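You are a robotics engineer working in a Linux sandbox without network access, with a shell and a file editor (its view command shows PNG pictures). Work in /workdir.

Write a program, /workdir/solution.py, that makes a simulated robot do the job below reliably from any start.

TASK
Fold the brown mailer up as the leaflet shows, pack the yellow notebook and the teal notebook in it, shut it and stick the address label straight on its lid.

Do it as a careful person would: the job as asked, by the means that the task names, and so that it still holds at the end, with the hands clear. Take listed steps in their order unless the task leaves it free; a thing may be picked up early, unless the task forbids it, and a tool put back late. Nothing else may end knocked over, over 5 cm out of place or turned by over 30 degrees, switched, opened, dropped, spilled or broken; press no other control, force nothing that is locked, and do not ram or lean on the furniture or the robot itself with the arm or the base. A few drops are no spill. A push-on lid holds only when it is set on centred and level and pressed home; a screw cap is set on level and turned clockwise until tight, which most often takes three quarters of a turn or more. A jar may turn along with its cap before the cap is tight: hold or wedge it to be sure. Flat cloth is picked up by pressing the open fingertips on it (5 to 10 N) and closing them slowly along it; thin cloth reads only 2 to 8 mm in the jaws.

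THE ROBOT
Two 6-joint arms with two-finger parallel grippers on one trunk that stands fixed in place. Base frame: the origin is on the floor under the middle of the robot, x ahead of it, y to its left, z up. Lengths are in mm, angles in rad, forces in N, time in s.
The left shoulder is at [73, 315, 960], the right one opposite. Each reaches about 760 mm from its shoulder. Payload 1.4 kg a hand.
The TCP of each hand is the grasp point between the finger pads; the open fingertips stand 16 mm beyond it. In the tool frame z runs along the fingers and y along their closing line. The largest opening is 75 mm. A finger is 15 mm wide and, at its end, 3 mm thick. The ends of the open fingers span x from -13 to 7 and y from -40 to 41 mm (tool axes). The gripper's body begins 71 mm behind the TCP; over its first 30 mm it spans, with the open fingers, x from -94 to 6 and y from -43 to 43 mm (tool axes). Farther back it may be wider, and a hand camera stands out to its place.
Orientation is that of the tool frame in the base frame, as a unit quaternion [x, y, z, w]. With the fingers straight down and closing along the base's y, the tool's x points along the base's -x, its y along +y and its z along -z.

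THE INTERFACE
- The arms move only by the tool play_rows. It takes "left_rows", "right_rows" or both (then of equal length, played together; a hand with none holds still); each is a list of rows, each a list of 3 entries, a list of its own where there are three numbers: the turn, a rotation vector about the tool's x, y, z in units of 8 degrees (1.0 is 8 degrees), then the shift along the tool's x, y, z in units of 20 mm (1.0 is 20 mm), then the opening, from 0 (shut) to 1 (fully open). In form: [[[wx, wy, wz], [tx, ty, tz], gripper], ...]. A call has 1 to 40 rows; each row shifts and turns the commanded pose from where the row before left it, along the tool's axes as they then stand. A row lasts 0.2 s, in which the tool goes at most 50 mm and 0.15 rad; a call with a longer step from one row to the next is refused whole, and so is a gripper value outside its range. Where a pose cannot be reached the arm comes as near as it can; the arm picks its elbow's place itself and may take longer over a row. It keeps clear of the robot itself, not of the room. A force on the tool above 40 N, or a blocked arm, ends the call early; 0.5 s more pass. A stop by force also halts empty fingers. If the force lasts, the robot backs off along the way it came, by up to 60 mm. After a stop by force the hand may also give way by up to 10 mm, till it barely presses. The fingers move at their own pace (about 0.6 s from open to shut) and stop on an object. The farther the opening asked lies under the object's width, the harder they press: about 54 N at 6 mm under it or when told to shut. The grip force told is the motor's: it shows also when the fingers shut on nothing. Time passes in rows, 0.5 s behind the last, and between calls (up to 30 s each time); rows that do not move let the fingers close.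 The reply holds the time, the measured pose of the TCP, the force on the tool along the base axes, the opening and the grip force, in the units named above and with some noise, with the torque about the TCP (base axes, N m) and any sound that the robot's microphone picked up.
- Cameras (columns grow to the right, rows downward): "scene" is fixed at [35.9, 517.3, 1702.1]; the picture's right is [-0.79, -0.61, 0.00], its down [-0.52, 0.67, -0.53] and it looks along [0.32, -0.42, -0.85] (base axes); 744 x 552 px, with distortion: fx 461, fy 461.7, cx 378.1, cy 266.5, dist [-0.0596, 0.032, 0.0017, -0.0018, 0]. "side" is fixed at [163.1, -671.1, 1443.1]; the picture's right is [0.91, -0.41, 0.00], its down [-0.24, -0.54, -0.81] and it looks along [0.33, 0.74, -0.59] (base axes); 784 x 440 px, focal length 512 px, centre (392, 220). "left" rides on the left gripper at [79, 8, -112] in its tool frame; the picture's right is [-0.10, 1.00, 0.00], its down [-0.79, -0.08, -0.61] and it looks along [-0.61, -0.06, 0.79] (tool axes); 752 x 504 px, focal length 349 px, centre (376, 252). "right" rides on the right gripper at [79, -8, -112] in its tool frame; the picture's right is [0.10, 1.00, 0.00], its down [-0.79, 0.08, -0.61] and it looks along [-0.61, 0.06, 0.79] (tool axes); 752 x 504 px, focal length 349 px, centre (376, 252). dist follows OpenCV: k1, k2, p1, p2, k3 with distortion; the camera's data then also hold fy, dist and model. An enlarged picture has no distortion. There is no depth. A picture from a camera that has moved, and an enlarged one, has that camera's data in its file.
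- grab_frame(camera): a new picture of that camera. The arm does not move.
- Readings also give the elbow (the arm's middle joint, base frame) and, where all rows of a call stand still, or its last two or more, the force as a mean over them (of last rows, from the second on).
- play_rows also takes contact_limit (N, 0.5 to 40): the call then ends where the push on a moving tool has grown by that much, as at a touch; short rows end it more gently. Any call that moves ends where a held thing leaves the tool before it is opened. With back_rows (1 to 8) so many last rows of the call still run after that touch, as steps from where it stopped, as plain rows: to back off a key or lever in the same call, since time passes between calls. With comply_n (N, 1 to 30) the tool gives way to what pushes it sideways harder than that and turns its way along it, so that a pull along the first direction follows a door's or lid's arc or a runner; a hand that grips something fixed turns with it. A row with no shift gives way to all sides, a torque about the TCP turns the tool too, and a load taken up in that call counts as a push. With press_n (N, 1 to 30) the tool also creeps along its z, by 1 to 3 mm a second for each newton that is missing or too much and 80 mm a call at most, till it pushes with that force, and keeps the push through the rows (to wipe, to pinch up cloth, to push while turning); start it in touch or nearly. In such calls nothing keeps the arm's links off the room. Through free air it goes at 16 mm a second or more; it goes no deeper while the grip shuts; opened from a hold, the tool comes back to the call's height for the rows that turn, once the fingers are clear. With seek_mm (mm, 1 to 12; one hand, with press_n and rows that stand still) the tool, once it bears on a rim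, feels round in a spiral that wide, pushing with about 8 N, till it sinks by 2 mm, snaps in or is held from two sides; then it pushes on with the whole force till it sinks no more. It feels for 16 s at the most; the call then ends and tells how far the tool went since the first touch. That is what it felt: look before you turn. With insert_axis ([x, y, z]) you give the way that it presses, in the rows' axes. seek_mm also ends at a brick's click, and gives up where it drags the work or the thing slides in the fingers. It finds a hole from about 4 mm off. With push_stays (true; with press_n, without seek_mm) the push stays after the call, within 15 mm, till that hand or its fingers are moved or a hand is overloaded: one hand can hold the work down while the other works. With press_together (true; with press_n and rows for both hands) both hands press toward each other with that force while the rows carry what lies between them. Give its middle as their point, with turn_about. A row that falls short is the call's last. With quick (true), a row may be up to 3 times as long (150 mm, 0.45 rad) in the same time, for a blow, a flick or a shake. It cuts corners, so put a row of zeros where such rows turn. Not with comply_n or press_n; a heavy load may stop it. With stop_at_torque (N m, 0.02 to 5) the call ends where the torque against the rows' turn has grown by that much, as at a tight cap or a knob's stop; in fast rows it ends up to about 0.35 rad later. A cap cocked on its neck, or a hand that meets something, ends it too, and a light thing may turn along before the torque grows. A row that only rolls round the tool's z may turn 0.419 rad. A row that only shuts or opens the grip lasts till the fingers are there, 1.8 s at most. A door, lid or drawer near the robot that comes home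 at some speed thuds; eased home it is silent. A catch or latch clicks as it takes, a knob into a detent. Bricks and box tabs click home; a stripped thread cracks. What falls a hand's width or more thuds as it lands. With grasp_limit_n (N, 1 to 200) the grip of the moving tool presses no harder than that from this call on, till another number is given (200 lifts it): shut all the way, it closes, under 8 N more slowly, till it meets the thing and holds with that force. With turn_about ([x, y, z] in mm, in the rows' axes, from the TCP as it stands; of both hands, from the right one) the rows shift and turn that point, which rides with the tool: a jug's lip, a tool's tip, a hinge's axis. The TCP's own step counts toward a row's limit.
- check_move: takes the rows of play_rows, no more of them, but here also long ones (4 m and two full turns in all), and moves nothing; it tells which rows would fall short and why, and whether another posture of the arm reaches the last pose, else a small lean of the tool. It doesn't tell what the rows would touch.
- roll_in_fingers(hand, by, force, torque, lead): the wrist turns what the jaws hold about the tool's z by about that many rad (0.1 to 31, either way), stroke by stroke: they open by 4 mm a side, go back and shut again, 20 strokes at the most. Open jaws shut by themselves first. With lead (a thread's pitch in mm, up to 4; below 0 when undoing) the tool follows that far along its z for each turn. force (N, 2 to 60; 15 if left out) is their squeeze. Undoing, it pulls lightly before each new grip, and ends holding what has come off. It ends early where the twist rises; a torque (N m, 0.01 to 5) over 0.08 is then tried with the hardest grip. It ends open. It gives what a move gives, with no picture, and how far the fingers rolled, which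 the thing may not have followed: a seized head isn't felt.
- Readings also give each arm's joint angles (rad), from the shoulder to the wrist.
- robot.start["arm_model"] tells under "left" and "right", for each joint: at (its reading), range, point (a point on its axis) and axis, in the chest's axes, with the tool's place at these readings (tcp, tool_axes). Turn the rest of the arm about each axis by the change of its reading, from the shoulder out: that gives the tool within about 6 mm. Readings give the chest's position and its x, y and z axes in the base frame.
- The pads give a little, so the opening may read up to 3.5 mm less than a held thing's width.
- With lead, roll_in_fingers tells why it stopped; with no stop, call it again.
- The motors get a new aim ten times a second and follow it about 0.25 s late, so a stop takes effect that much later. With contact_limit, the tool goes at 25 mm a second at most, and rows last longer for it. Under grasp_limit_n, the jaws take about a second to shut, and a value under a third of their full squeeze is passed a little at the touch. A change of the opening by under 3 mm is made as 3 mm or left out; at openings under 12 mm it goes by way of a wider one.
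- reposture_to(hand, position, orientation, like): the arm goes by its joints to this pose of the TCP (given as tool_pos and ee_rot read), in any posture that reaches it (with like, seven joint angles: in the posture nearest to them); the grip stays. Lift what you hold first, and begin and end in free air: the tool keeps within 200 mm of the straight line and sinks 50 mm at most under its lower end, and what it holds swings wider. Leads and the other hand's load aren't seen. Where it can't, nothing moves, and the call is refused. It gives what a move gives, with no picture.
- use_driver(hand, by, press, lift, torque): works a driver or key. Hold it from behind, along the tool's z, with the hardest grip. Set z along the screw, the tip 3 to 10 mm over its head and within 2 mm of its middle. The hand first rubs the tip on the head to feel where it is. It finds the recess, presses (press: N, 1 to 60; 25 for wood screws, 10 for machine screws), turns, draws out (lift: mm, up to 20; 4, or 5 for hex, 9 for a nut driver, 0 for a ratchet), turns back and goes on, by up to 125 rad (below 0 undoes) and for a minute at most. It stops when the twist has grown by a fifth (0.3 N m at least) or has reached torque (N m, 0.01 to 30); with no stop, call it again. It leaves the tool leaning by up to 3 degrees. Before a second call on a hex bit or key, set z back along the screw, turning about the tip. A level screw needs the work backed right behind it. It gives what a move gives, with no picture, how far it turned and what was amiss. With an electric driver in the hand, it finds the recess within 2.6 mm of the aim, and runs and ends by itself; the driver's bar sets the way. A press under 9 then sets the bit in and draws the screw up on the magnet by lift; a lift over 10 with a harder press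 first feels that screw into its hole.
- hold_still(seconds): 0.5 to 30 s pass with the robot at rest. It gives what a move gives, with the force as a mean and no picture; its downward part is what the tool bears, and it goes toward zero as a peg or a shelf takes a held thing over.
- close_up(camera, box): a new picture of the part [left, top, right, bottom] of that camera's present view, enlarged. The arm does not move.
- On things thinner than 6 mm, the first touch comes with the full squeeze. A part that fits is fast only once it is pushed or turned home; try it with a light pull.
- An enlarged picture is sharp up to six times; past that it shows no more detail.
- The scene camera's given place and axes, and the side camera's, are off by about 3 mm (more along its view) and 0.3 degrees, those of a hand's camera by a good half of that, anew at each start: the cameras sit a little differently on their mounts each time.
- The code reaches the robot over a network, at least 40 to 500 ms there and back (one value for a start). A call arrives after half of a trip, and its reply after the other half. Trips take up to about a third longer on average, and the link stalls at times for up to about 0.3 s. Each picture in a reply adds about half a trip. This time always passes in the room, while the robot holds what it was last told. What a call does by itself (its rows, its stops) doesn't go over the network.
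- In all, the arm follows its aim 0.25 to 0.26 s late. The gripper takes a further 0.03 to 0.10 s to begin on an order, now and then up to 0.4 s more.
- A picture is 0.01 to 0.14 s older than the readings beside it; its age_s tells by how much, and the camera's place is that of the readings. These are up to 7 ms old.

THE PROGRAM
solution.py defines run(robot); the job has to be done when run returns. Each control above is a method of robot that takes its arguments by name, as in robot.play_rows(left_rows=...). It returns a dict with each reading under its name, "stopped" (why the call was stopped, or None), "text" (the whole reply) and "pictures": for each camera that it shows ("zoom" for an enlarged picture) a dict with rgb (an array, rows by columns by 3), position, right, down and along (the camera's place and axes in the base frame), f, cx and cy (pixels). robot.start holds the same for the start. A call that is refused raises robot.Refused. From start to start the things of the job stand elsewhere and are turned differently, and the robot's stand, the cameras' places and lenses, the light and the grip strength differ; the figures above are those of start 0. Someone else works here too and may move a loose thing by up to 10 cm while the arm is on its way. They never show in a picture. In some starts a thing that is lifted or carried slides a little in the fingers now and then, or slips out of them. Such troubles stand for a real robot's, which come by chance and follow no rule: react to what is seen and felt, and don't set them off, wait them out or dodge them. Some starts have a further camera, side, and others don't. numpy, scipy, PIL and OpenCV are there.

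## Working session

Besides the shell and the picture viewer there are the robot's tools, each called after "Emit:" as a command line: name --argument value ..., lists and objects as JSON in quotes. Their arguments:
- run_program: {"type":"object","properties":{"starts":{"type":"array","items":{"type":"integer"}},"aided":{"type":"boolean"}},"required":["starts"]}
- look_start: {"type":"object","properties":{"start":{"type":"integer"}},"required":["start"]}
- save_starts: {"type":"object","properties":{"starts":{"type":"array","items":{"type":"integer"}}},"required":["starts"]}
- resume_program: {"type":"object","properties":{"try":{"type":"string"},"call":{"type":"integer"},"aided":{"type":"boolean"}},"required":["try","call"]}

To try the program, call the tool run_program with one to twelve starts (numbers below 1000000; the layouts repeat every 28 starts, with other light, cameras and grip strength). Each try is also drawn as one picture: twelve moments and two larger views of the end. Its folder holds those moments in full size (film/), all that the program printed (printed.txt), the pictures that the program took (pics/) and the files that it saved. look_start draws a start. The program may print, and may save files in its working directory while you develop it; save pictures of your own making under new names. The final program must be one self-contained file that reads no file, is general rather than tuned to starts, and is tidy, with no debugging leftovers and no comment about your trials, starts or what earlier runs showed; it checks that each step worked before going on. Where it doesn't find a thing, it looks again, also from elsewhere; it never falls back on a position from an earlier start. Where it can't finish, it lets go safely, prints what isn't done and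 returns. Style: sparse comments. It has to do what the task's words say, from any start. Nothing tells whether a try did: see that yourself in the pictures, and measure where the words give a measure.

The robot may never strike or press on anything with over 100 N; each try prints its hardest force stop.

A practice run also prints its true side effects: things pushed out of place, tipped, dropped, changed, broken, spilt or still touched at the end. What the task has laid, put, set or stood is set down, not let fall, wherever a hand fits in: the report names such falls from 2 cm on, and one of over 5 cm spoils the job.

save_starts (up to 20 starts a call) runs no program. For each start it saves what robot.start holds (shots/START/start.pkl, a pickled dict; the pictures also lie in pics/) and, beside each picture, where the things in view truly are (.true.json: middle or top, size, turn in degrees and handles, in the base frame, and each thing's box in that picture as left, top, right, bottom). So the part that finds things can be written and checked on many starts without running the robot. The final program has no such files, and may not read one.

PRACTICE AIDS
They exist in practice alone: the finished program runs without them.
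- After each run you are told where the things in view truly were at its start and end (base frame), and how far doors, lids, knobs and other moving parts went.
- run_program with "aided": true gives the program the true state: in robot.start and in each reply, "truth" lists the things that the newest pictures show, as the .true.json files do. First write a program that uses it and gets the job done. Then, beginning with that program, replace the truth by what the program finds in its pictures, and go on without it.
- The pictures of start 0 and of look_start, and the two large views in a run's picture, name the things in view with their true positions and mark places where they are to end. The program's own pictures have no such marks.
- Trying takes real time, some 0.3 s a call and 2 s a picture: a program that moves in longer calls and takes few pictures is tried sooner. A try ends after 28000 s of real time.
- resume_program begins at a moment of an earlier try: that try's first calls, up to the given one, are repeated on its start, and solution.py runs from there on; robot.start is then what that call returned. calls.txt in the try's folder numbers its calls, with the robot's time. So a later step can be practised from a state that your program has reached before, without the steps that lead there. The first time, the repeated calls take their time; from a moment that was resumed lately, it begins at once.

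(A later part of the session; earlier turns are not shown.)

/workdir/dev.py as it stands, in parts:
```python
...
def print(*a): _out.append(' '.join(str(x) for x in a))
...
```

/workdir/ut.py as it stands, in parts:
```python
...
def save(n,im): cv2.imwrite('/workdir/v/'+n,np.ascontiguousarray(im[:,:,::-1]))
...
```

View /workdir/runs/078_start368896/film.png

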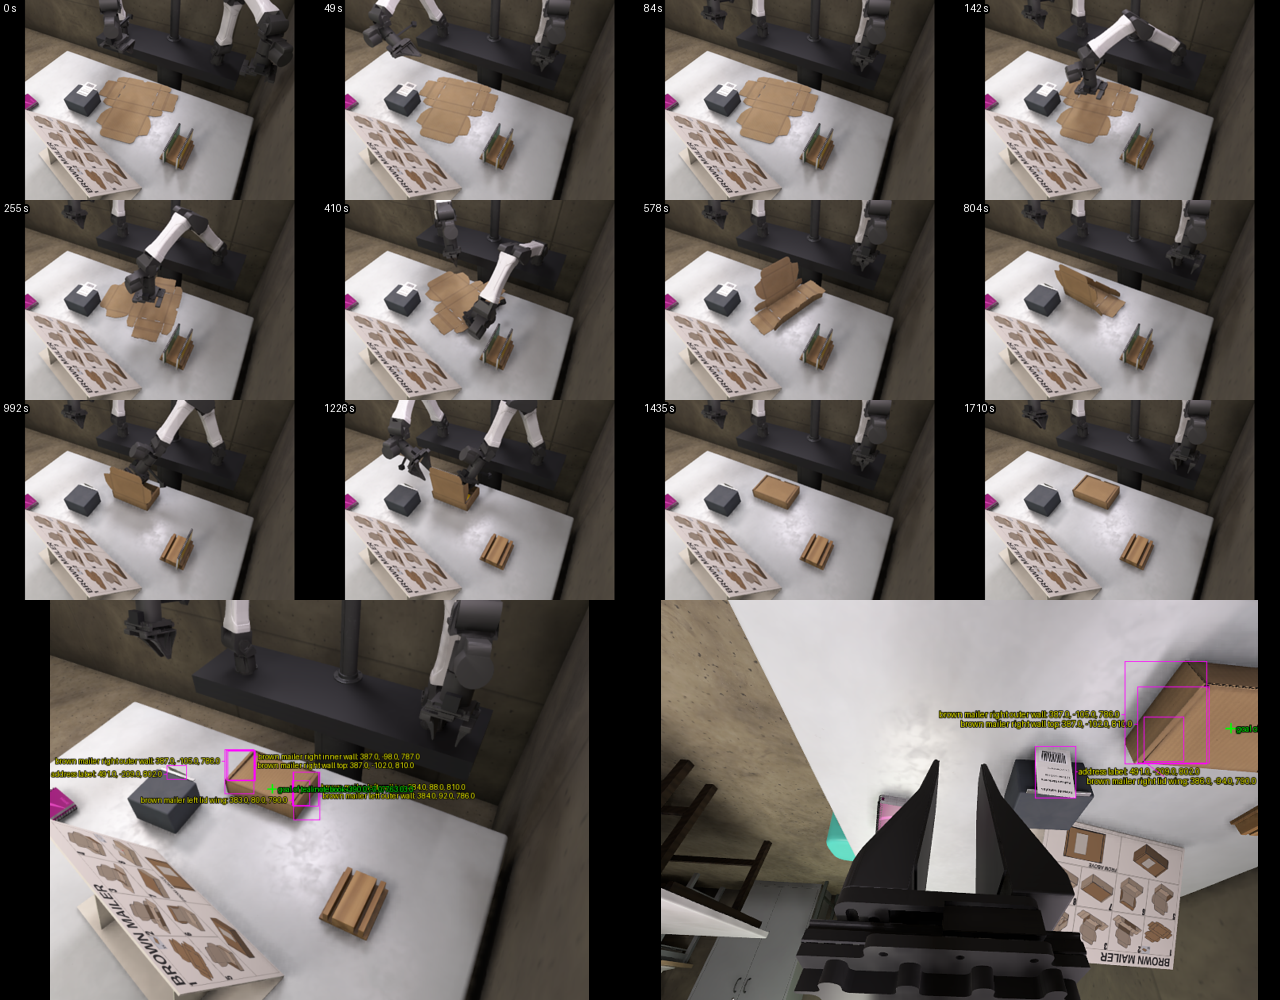

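View /workdir/runs/078_start724945/film.png

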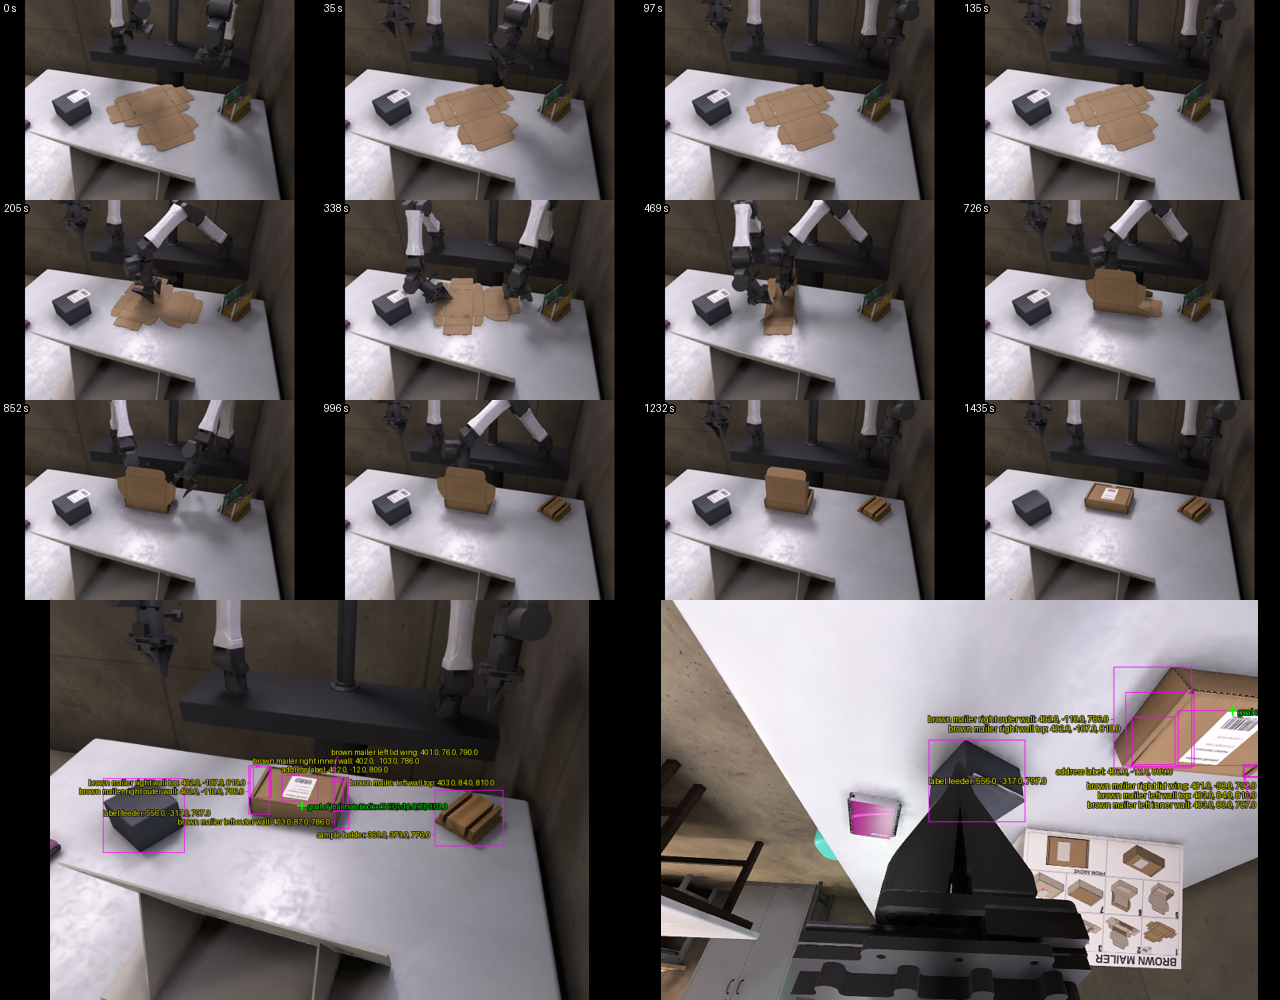

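```bash
cd /workdir; ls runs | tail -20; ls runs/078_start368896; ls runs/078_start368896/film; ls runs/078_start368896/pics | wc -l; cat runs/078_start368896/printed.txt | tail -30
```

```text
076_start339402
076_start420006
076_start565664
076_start65663
076_start707071
076_start848493
076_start8995
077_start848493
078_start200387
078_start224274
078_start274866
078_start368896
078_start481880
078_start533777
078_start639857
078_start724945
078_start82168
078_start941411
078_start957869
078_start973878
calls.txt
film
film.png
pics
printed.txt
solution.py
00_0s.png
01_49s.png
02_84s.png
03_142s.png
04_255s.png
05_410s.png
06_578s.png
07_804s.png
08_992s.png
09_1226s.png
10_1435s.png
11_1710s.png
344
Trying again to stick the label on: the label is not in sight.
Trying again to stick the label on: the label is not in sight.
Trying again to stick the label on: the label is not in sight.
Trying again to stick the label on: the label is not in sight.
Trying again to stick the label on: the label is not in the fingers.
Stopped: could not stick the label on. Not done: stick the label on, shut the lid, smooth the label down.
```

```bash
cd /workdir; cat > /tmp/mont.py <<'E'
import sys, glob
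from PIL import Image, ImageDraw
order=[82168, 957869, 224274, 941411, 368896, 724945, 639857, 973878, 533777, 274866, 481880, 200387]
ims=[]
for s in order:
    f=sorted(glob.glob(f'runs/078_start{s}/film/*.png'))[-1]
    im=Image.open(f).convert('RGB'); print(s,f,im.size)
    ims.append((s,im))
w,h=640,480
for k in range(2):
    M=Image.new('RGB',(w*3,h*2))
    for i,(s,im) in enumerate(ims[6*k:6*k+6]):
        im=im.resize((w,h)); ImageDraw.Draw(im).text((5,5),str(s),fill=(255,0,0))
        M.paste(im,(w*(i%3),h*(i//3)))
    M.save(f'/tmp/m78_{k}.png')
E
python /tmp/mont.py; cat bench.py | head -150
```

```text
82168 runs/078_start82168/film/11_1283s.png (640, 400)
957869 runs/078_start957869/film/11_1502s.png (640, 400)
224274 runs/078_start224274/film/11_1493s.png (640, 400)
941411 runs/078_start941411/film/11_1296s.png (640, 400)
368896 runs/078_start368896/film/11_1710s.png (640, 400)
724945 runs/078_start724945/film/11_1435s.png (640, 400)
639857 runs/078_start639857/film/11_1275s.png (640, 400)
973878 runs/078_start973878/film/11_1744s.png (640, 400)
533777 runs/078_start533777/film/11_1581s.png (640, 400)
274866 runs/078_start274866/film/11_1409s.png (640, 400)
481880 runs/078_start481880/film/11_1352s.png (640, 400)
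200387 runs/078_start200387/film/11_1349s.png (640, 400)


BOOK = block((-73, 73), (-4, 4), (-47, 47))
HOLDER = block((-60, 60), (-52, 52), (-1.5, 32))
FEEDER = [block((-60, 60), (-9, 99), (-1.5, 73.5)), block((-50, 50), (-19, -9), (63.5, 73.5))]
LABEL = block((-30, 30), (-42.5, 42.5), (-1, 1))
FRONT, BACK, SIDE = pose(rot(Z * np.pi), -62.5 * Y), pose(None, 62.5 * Y), pose(rot(-Z * np.pi / 2), 98.2 * X)
TOP = SIDE @ pose(None, 48 * Y)
NOBODY = ([], [])
SHUT = dict(lid=91, tuck=88, wingL=91, wingR=91)


def at(R, p, tip=TIP):
    """The tool pose with orientation R that has a point of the tool at p."""
    return pose(R, np.asarray(p, float) - R @ np.asarray(tip, float))


def up(height):
    return pose(None, height * Z)


def tool(toward, lean, camera):
    """Fingers leaning from straight down toward a bearing, the camera at another bearing (degrees)."""
    a, t, c = np.radians([toward, lean, camera])
    return rot(t * np.array([np.sin(a), -np.cos(a), 0])) @ aim(-Z, [np.cos(c), np.sin(c), 0])


def standing(R, p, opening=0.0):
    """Like at, with the lowest point of the fingers at the height of p."""
    T = at(R, p)
    return up(p[2] - lowest([(f, T @ pose(None, [0, s * 37.5 * opening, 0])) for s in (1, -1) for f in FINGERS[s]])) @ T


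def station(frame, T, opening=0.0, push=0 * Z):
    """A tool pose with its opening and push, given in a frame that may be a mirror image."""
    return frame @ T @ np.diag([1, np.sign(np.linalg.det(frame)), 1, 1]), opening, frame[:3, :3] @ push


def radial(angle):
    """Along a flap folded by an angle about the x axis, and square to it in the way it folds."""
    c, s = np.cos(np.radians(angle)), np.sin(np.radians(angle))
    return np.array([0, c, s]), np.array([0, -s, c])


class Routes:
    """The cheapest ways along which the mailer can slide, on a grid of x, y and yaw."""
    NEXT = np.stack(np.mgrid[-1:2, -1:2, -1:2], -1)
    LENGTHS = np.linalg.norm(NEXT * [15, 15, 26], axis=-1)

    def __init__(self, angles, things, rim, depth, left, x):
        self.grid = np.stack(np.meshgrid(x + np.arange(-90, 181, 15), np.arange(-345, 346, 15), np.arange(0, 360, 10), indexing='ij'), -1)
        self.outline = np.vstack([apply(T, CUT[name][0]) for name, T in panel_poses(np.eye(4), angles).items()])[::4]
        self.rim, free = rim, np.zeros((400, 250), np.uint8)
        free[:int(left / 4) + 200, 30:int(depth / 4)] = 1
        for parts in things:
            cv2.fillConvexPoly(free, cv2.convexHull(np.int32(corners(parts)[:, :2] / 4 + [0, 200])), 0)
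        self.room = 4 * (cv2.distanceTransform(free, cv2.DIST_L2, 5) - cv2.distanceTransform(1 - free, cv2.DIST_L2, 5))
        self.tolls = np.array([self.toll(row) for row in self.grid])
        self.tolls[[0, -1]] = self.tolls[:, [0, -1]] = 1e4

    def toll(self, places):
        """What it costs to come near other things or the table's edge."""
        outline = self.outline[:, 0] + 1j * self.outline[:, 1]
        P = (places[..., :1] + 1j * places[..., 1:2]) + np.exp(1j * np.radians(places[..., 2:])) * outline
        room = self.room[np.clip(P.imag / 4 + 200, 0, 399).astype(int), np.clip(P.real / 4, 0, 249).astype(int)].min(-1)
        overhang = self.rim + 68 - np.minimum(P.real.mean(-1) + 15, places[..., 0])
        return (np.maximum(35 - room, 0) / 6) ** 2 + 20 * np.maximum(5 - room, 0) + (np.maximum(overhang, 0) / 4) ** 2

    def spread(self, place):
        self.costs = np.full(self.tolls.shape, 1e7)
        self.costs.flat[np.linalg.norm(apart(self.grid, place), axis=-1).argmin()] = 0
        for _ in range(60):
            self.costs = np.minimum(self.costs, self.tolls + grey_erosion(self.costs, structure=-self.LENGTHS, mode='wrap'))

    def way_to(self, cell):
        """The poses that lead to a cell, without the start."""
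        way = []
        while self.costs[cell] > 0:
            way.insert(0, placed(self.grid[cell]))
            cells = (cell + self.NEXT.reshape(-1, 3)) % self.costs.shape
            cell = tuple(cells[np.argmin(self.costs[tuple(cells.T)] + np.where(self.LENGTHS > 0, self.LENGTHS, 1e7).ravel())])
        return way


def placed(place):
    return flat_pose(*place[:2], np.radians(place[2]))


def apart(places, place):
    d = places - np.asarray(place, float)
    d[..., 2] = np.degrees(wrap(np.radians(d[..., 2])))
    return d


class Bench:
    """Knows where things stand, and slides the mailer to where the hands have room."""
    FINE = np.r_[0.7, 0.7, 0.5, [1.5] * (len(NAMES) - 1)]

    def __init__(self, robot):
        self.rig = Mover(robot)
        self.eyes = Eyes(self.rig)
        self.B, self.angles, self.loose, self.locked = None, dict.fromkeys(NAMES[1:], 0.0), {}, []
        self.holder, self.feeder, self.waiting = None, None, list(SLOTS)
        self.depth, self.wary, self.settled = 630.0, False, None

    def survey(self):
        rig, eyes, views = self.rig, self.eyes, []
        if self.B is None:
            self.B, views = eyes.calibrate()
            self.update()
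            self.depth = max(self.depth, corners(rig.things['mailer'])[:, 0].max() + 10)
            self.widen(rig.things['mailer'])
        wide = [eyes.shoot(c) for c in eyes.offsets]
        for hand in HANDS:
            wide.append(eyes.scan(hand))
            rig.park(hand)
        rig.rim = rig.rim or table_edge(views + wide)
        self.find_holder(views + wide)
        self.find_feeder(wide)
        rig.floor, rig.depth = TABLE, max(self.depth + 25, self.holder[0, 3] + 125, self.feeder[0, 3] + 60)

    def widen(self, parts):
        """The room's wall is some way beyond whatever stands on the table."""
        self.rig.wall = max(self.rig.wall, corners(parts)[:, 1].max() + 45)

    def find(self, what, marks, T, views, *sight):
        """Looks at a thing from new places until two pictures agree on where it is; T is where it was last seen."""
        yaws, fresh, wrong = np.arange(0, 360, 6) if T is None else np.degrees(yaw_of(T)) + np.arange(-48, 49, 6), [], []
        T = locate(views, marks, yaws)[1] if T is None else T
        for attempt in range(10):
            hand = HANDS[attempt % 2 if attempt in (4, 5) else int(T[1, 3] < 0)]
            self.rig.park(other(hand))
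            fresh.append(self.eyes.scan(hand, views) if attempt in (4, 5) else self.eyes.regard(hand, T, marks, fresh, *sight))
            T = locate([*views, *fresh], marks, yaws, wrong=wrong)[1]
            best = sorted(fresh, key=lambda view: likeness([view], marks, T))[-2:]
            score, T = polish(best, marks, T, (2, 1))
            self.found(what, T, [likeness([v], marks, T) for v in fresh])  #DEV
            if score > 1 and likeness(best[:1], marks, T) > 0.3:
                return T
            if attempt % 2 and score < 0.9 and len(views):
                wrong.append(T[:2, 3])
                T = locate([*views, *fresh], marks, yaws, wrong=wrong)[1]
        raise Stuck(f'the {what} is not in sight')

    def find_holder(self, views=()):
        marks = [mark for colour in self.waiting for mark in book_marks(colour, SLOTS[colour][1])]
        self.holder = self.find('notebook holder', marks, self.holder, views, Y, 0.6)
        self.stock()
        self.widen(self.rig.things['holder'])
```

View /tmp/m78_0.png

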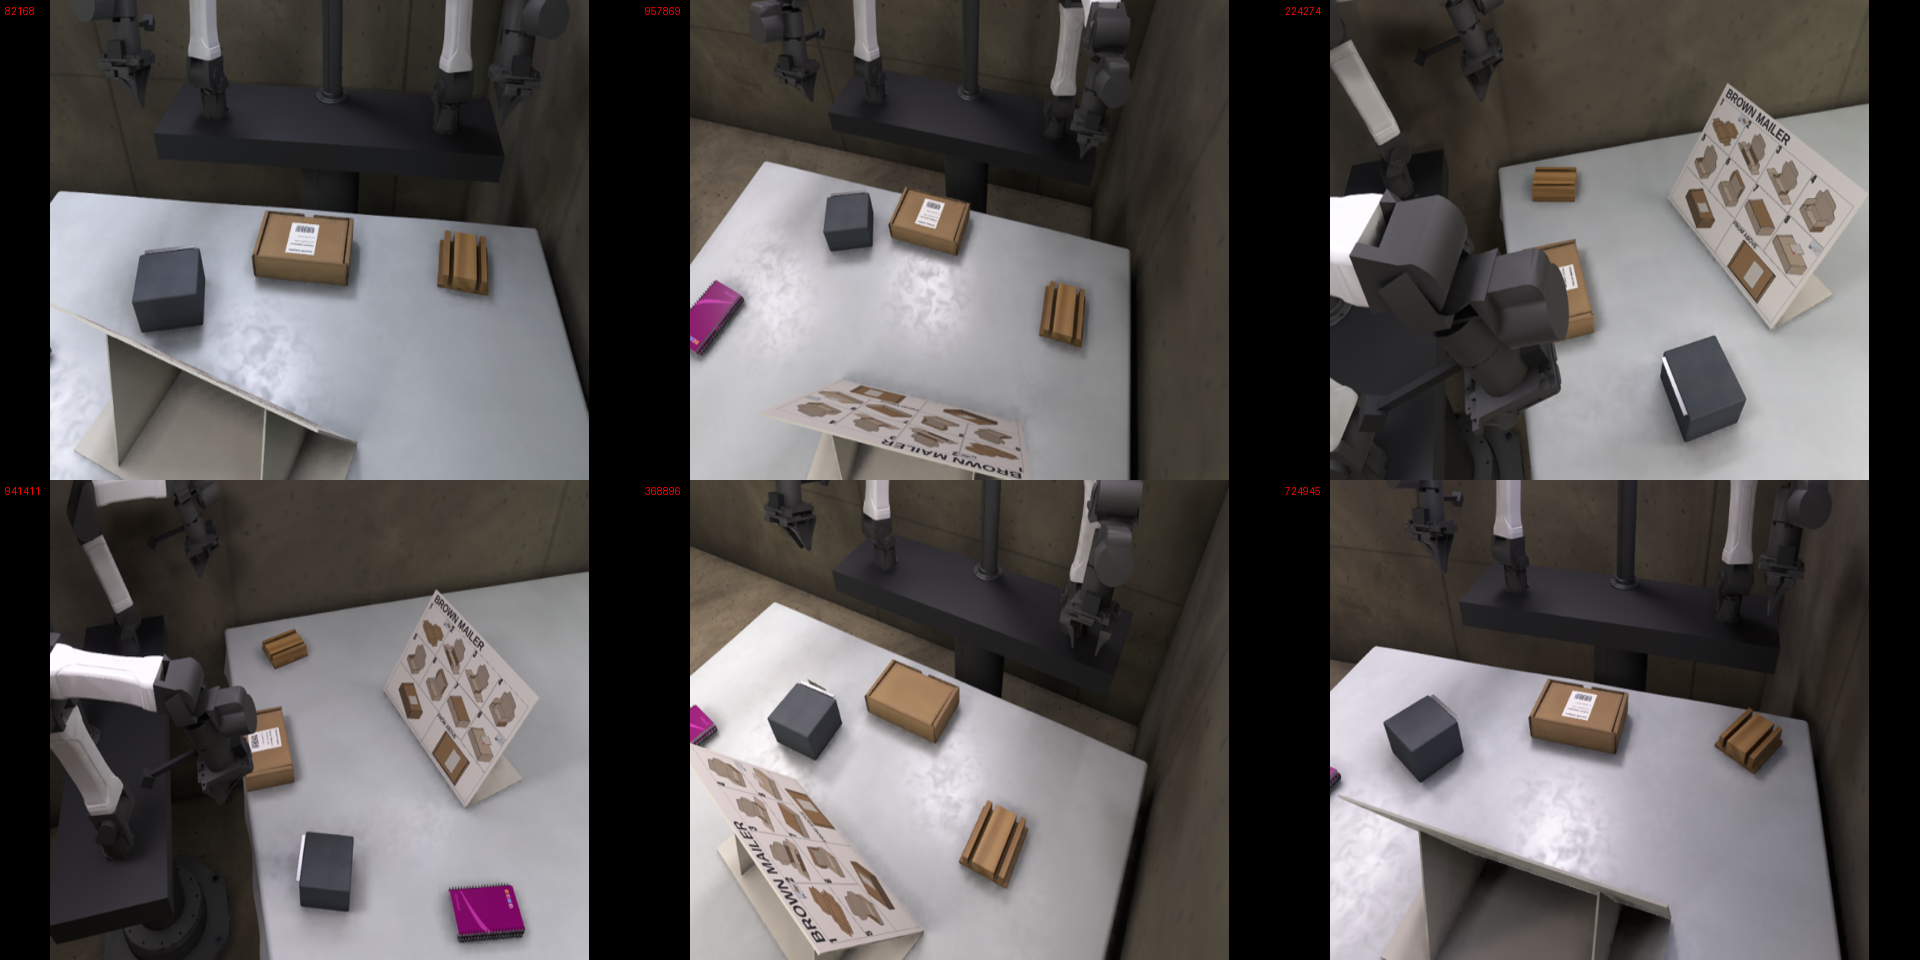

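View /tmp/m78_1.png

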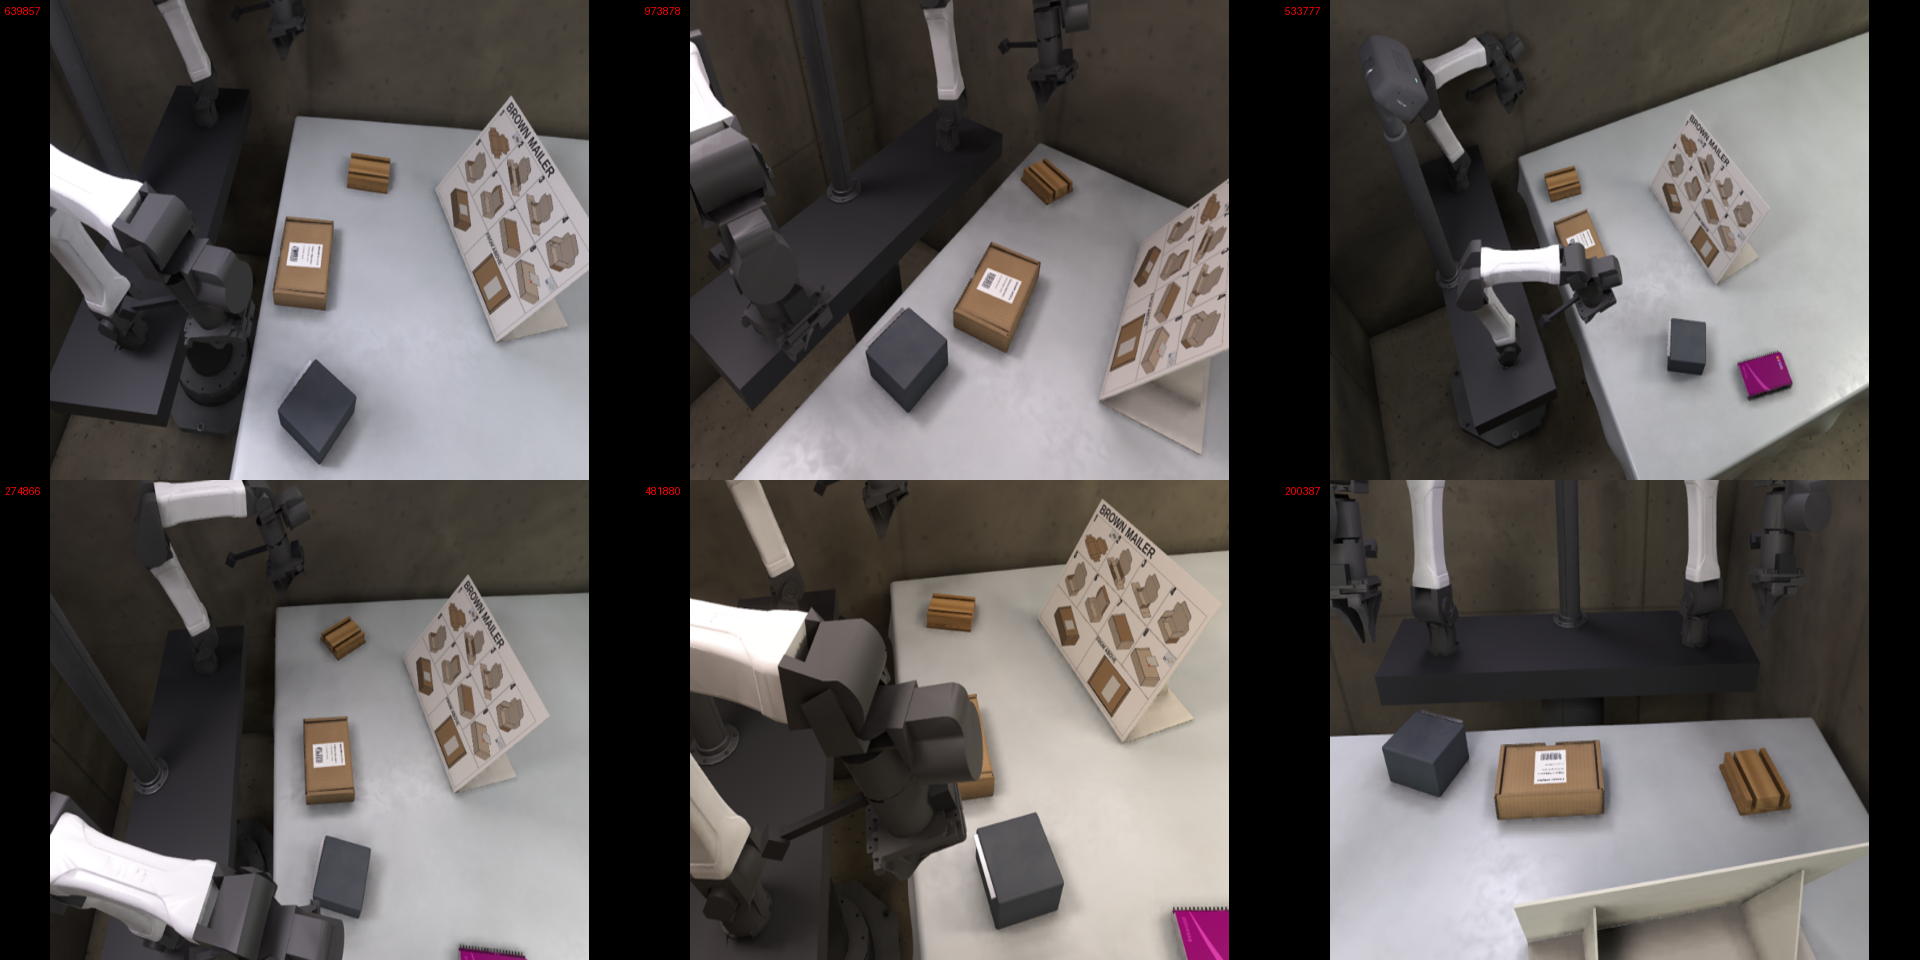

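```bash
cd /workdir; for s in 481880 224274 724945; do ls runs/078_start$s/pics/*.png | tail -4; done; echo; ls runs/078_start368896/pics/*.png | xargs -n1 basename | tr '\n' ' '; echo; awk '{print}' runs/078_start368896/calls.txt | cut -c1-130 | awk -F'[ ]+' '1' | sed -n 175,290p
```

```text
runs/078_start481880/pics/544_left.png
runs/078_start481880/pics/550_left.png
runs/078_start481880/pics/553_right.png
runs/078_start481880/pics/554_zoom.png
runs/078_start224274/pics/555_left.png
runs/078_start224274/pics/560_left.png
runs/078_start224274/pics/563_right.png
runs/078_start224274/pics/564_zoom.png
runs/078_start724945/pics/550_left.png
runs/078_start724945/pics/555_left.png
runs/078_start724945/pics/558_right.png
runs/078_start724945/pics/559_zoom.png

000_left.png 000_right.png 000_scene.png 000_side.png 004_scene.png 005_right.png 006_left.png 007_side.png 008_zoom.png 009_zoom.png 012_left.png 014_left.png 017_left.png 019_left.png 022_left.png 024_left.png 027_left.png 029_left.png 032_left.png 036_right.png 038_right.png 041_right.png 043_right.png 046_right.png 049_right.png 051_right.png 054_right.png 056_right.png 059_scene.png 060_side.png 063_left.png 066_right.png 069_left.png 072_left.png 076_right.png 079_right.png 083_left.png 084_zoom.png 087_left.png 095_left.png 096_zoom.png 106_left.png 107_zoom.png 118_left.png 119_zoom.png 128_left.png 129_zoom.png 137_left.png 138_zoom.png 147_right.png 148_zoom.png 152_left.png 158_left.png 159_zoom.png 177_right.png 178_zoom.png 191_right.png 192_zoom.png 216_left.png 217_zoom.png 221_right.png 245_left.png 246_zoom.png 250_right.png 257_right.png 258_zoom.png 267_left.png 268_zoom.png 269_right.png 273_left.png 285_right.png 286_zoom.png 294_right.png 295_zoom.png 324_right.png 325_zoom.png 328_left.png 336_right.png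 337_zoom.png 338_left.png 341_right.png 353_left.png 354_zoom.png 382_right.png 383_zoom.png 387_left.png 394_left.png 395_zoom.png 397_left.png 399_left.png 415_left.png 418_right.png 419_zoom.png 422_left.png 424_left.png 441_left.png 444_left.png 445_zoom.png 448_right.png 459_left.png 460_zoom.png 473_left.png 474_zoom.png 477_left.png 487_right.png 488_zoom.png 502_right.png 503_zoom.png 506_left.png 519_left.png 521_zoom.png 524_right.png 545_left.png 546_zoom.png 551_right.png 553_right.png 555_right.png 557_right.png 560_left.png 562_right.png 564_right.png 566_right.png 568_right.png 570_right.png 576_left.png 577_zoom.png 580_right.png 584_left.png 587_right.png 589_right.png 591_left.png 592_right.png 594_right.png 595_right.png 596_right.png 597_right.png 602_left.png 603_zoom.png 606_right.png 608_right.png 610_right.png 611_right.png 615_left.png 618_right.png 620_right.png 621_right.png 622_right.png 624_right.png 629_left.png 630_zoom.png 633_right.png 635_right.png 637_right.png 639_right.png 642_left.png 644_right.png 646_right.png 648_right.png 651_right.png 653_right.png 660_left.png 661_zoom.png 665_right.png 667_right.png 669_right.png 671_right.png 673_left.png 674_right.png 676_right.png 683_left.png 693_right.png 694_zoom.png 
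175 493.4 s play_rows
176 498.3 s play_rows
177 498.4 s grab_frame
178 498.7 s close_up
179 503.7 s play_rows
180 513.0 s play_rows
181 513.2 s grab_frame
182 517.0 s play_rows
183 520.0 s play_rows
184 522.3 s play_rows
185 523.3 s play_rows
186 524.4 s play_rows
187 525.2 s play_rows
188 526.3 s play_rows
189 527.3 s play_rows
190 528.4 s play_rows
191 529.4 s play_rows
192 530.5 s play_rows
193 531.5 s play_rows
194 532.4 s play_rows
195 533.2 s play_rows
196 534.1 s play_rows
197 534.9 s play_rows
198 543.5 s hold_still
199 546.0 s play_rows
200 549.1 s play_rows
201 552.4 s play_rows
202 559.3 s play_rows
203 563.9 s play_rows
204 564.0 s grab_frame
205 564.3 s close_up
206 578.3 s play_rows
207 587.1 s play_rows
208 587.3 s grab_frame
209 588.8 s play_rows
210 592.4 s play_rows
211 597.4 s play_rows
212 598.5 s play_rows
213 599.9 s play_rows
214 604.4 s play_rows
215 604.6 s grab_frame
216 604.8 s close_up
217 615.6 s play_rows
218 618.2 s play_rows
219 623.9 s play_rows
220 626.5 s play_rows
221 630.4 s play_rows
222 633.1 s play_rows
223 637.2 s play_rows
224 637.3 s grab_frame
225 637.6 s close_up
226 638.5 s grab_frame
227 642.4 s play_rows
228 652.0 s play_rows
229 652.1 s grab_frame
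230 655.5 s play_rows
231 659.2 s play_rows
232 665.2 s play_rows
233 670.9 s hold_still
234 673.1 s play_rows
235 675.0 s play_rows
236 680.9 s play_rows
237 686.6 s hold_still
238 688.8 s play_rows
239 692.3 s play_rows
240 692.4 s grab_frame
241 692.7 s close_up
242 696.9 s play_rows
243 700.4 s play_rows
244 702.2 s play_rows
245 707.9 s play_rows
246 713.2 s play_rows
247 716.4 s play_rows
248 721.8 s play_rows
249 721.9 s grab_frame
250 722.1 s close_up
251 725.2 s play_rows
252 727.6 s play_rows
253 729.4 s play_rows
254 731.0 s play_rows
255 732.5 s play_rows
256 733.9 s play_rows
257 734.8 s play_rows
258 737.2 s play_rows
259 739.9 s play_rows
260 741.7 s play_rows
261 745.3 s play_rows
262 746.4 s play_rows
263 748.0 s play_rows
264 749.4 s play_rows
265 751.1 s play_rows
266 752.7 s play_rows
267 754.5 s play_rows
268 755.5 s play_rows
269 756.9 s play_rows
270 758.0 s play_rows
271 761.2 s play_rows
272 763.5 s play_rows
273 766.4 s play_rows
274 769.5 s play_rows
275 773.2 s play_rows
276 777.0 s play_rows
277 777.1 s grab_frame
278 777.4 s close_up
279 781.9 s play_rows
280 786.2 s play_rows
281 786.3 s grab_frame
282 789.1 s play_rows
283 794.7 s play_rows
284 797.4 s play_rows
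285 801.0 s play_rows
286 804.3 s play_rows
287 808.2 s play_rows
288 808.4 s grab_frame
289 808.6 s close_up
290 809.6 s grab_frame
```

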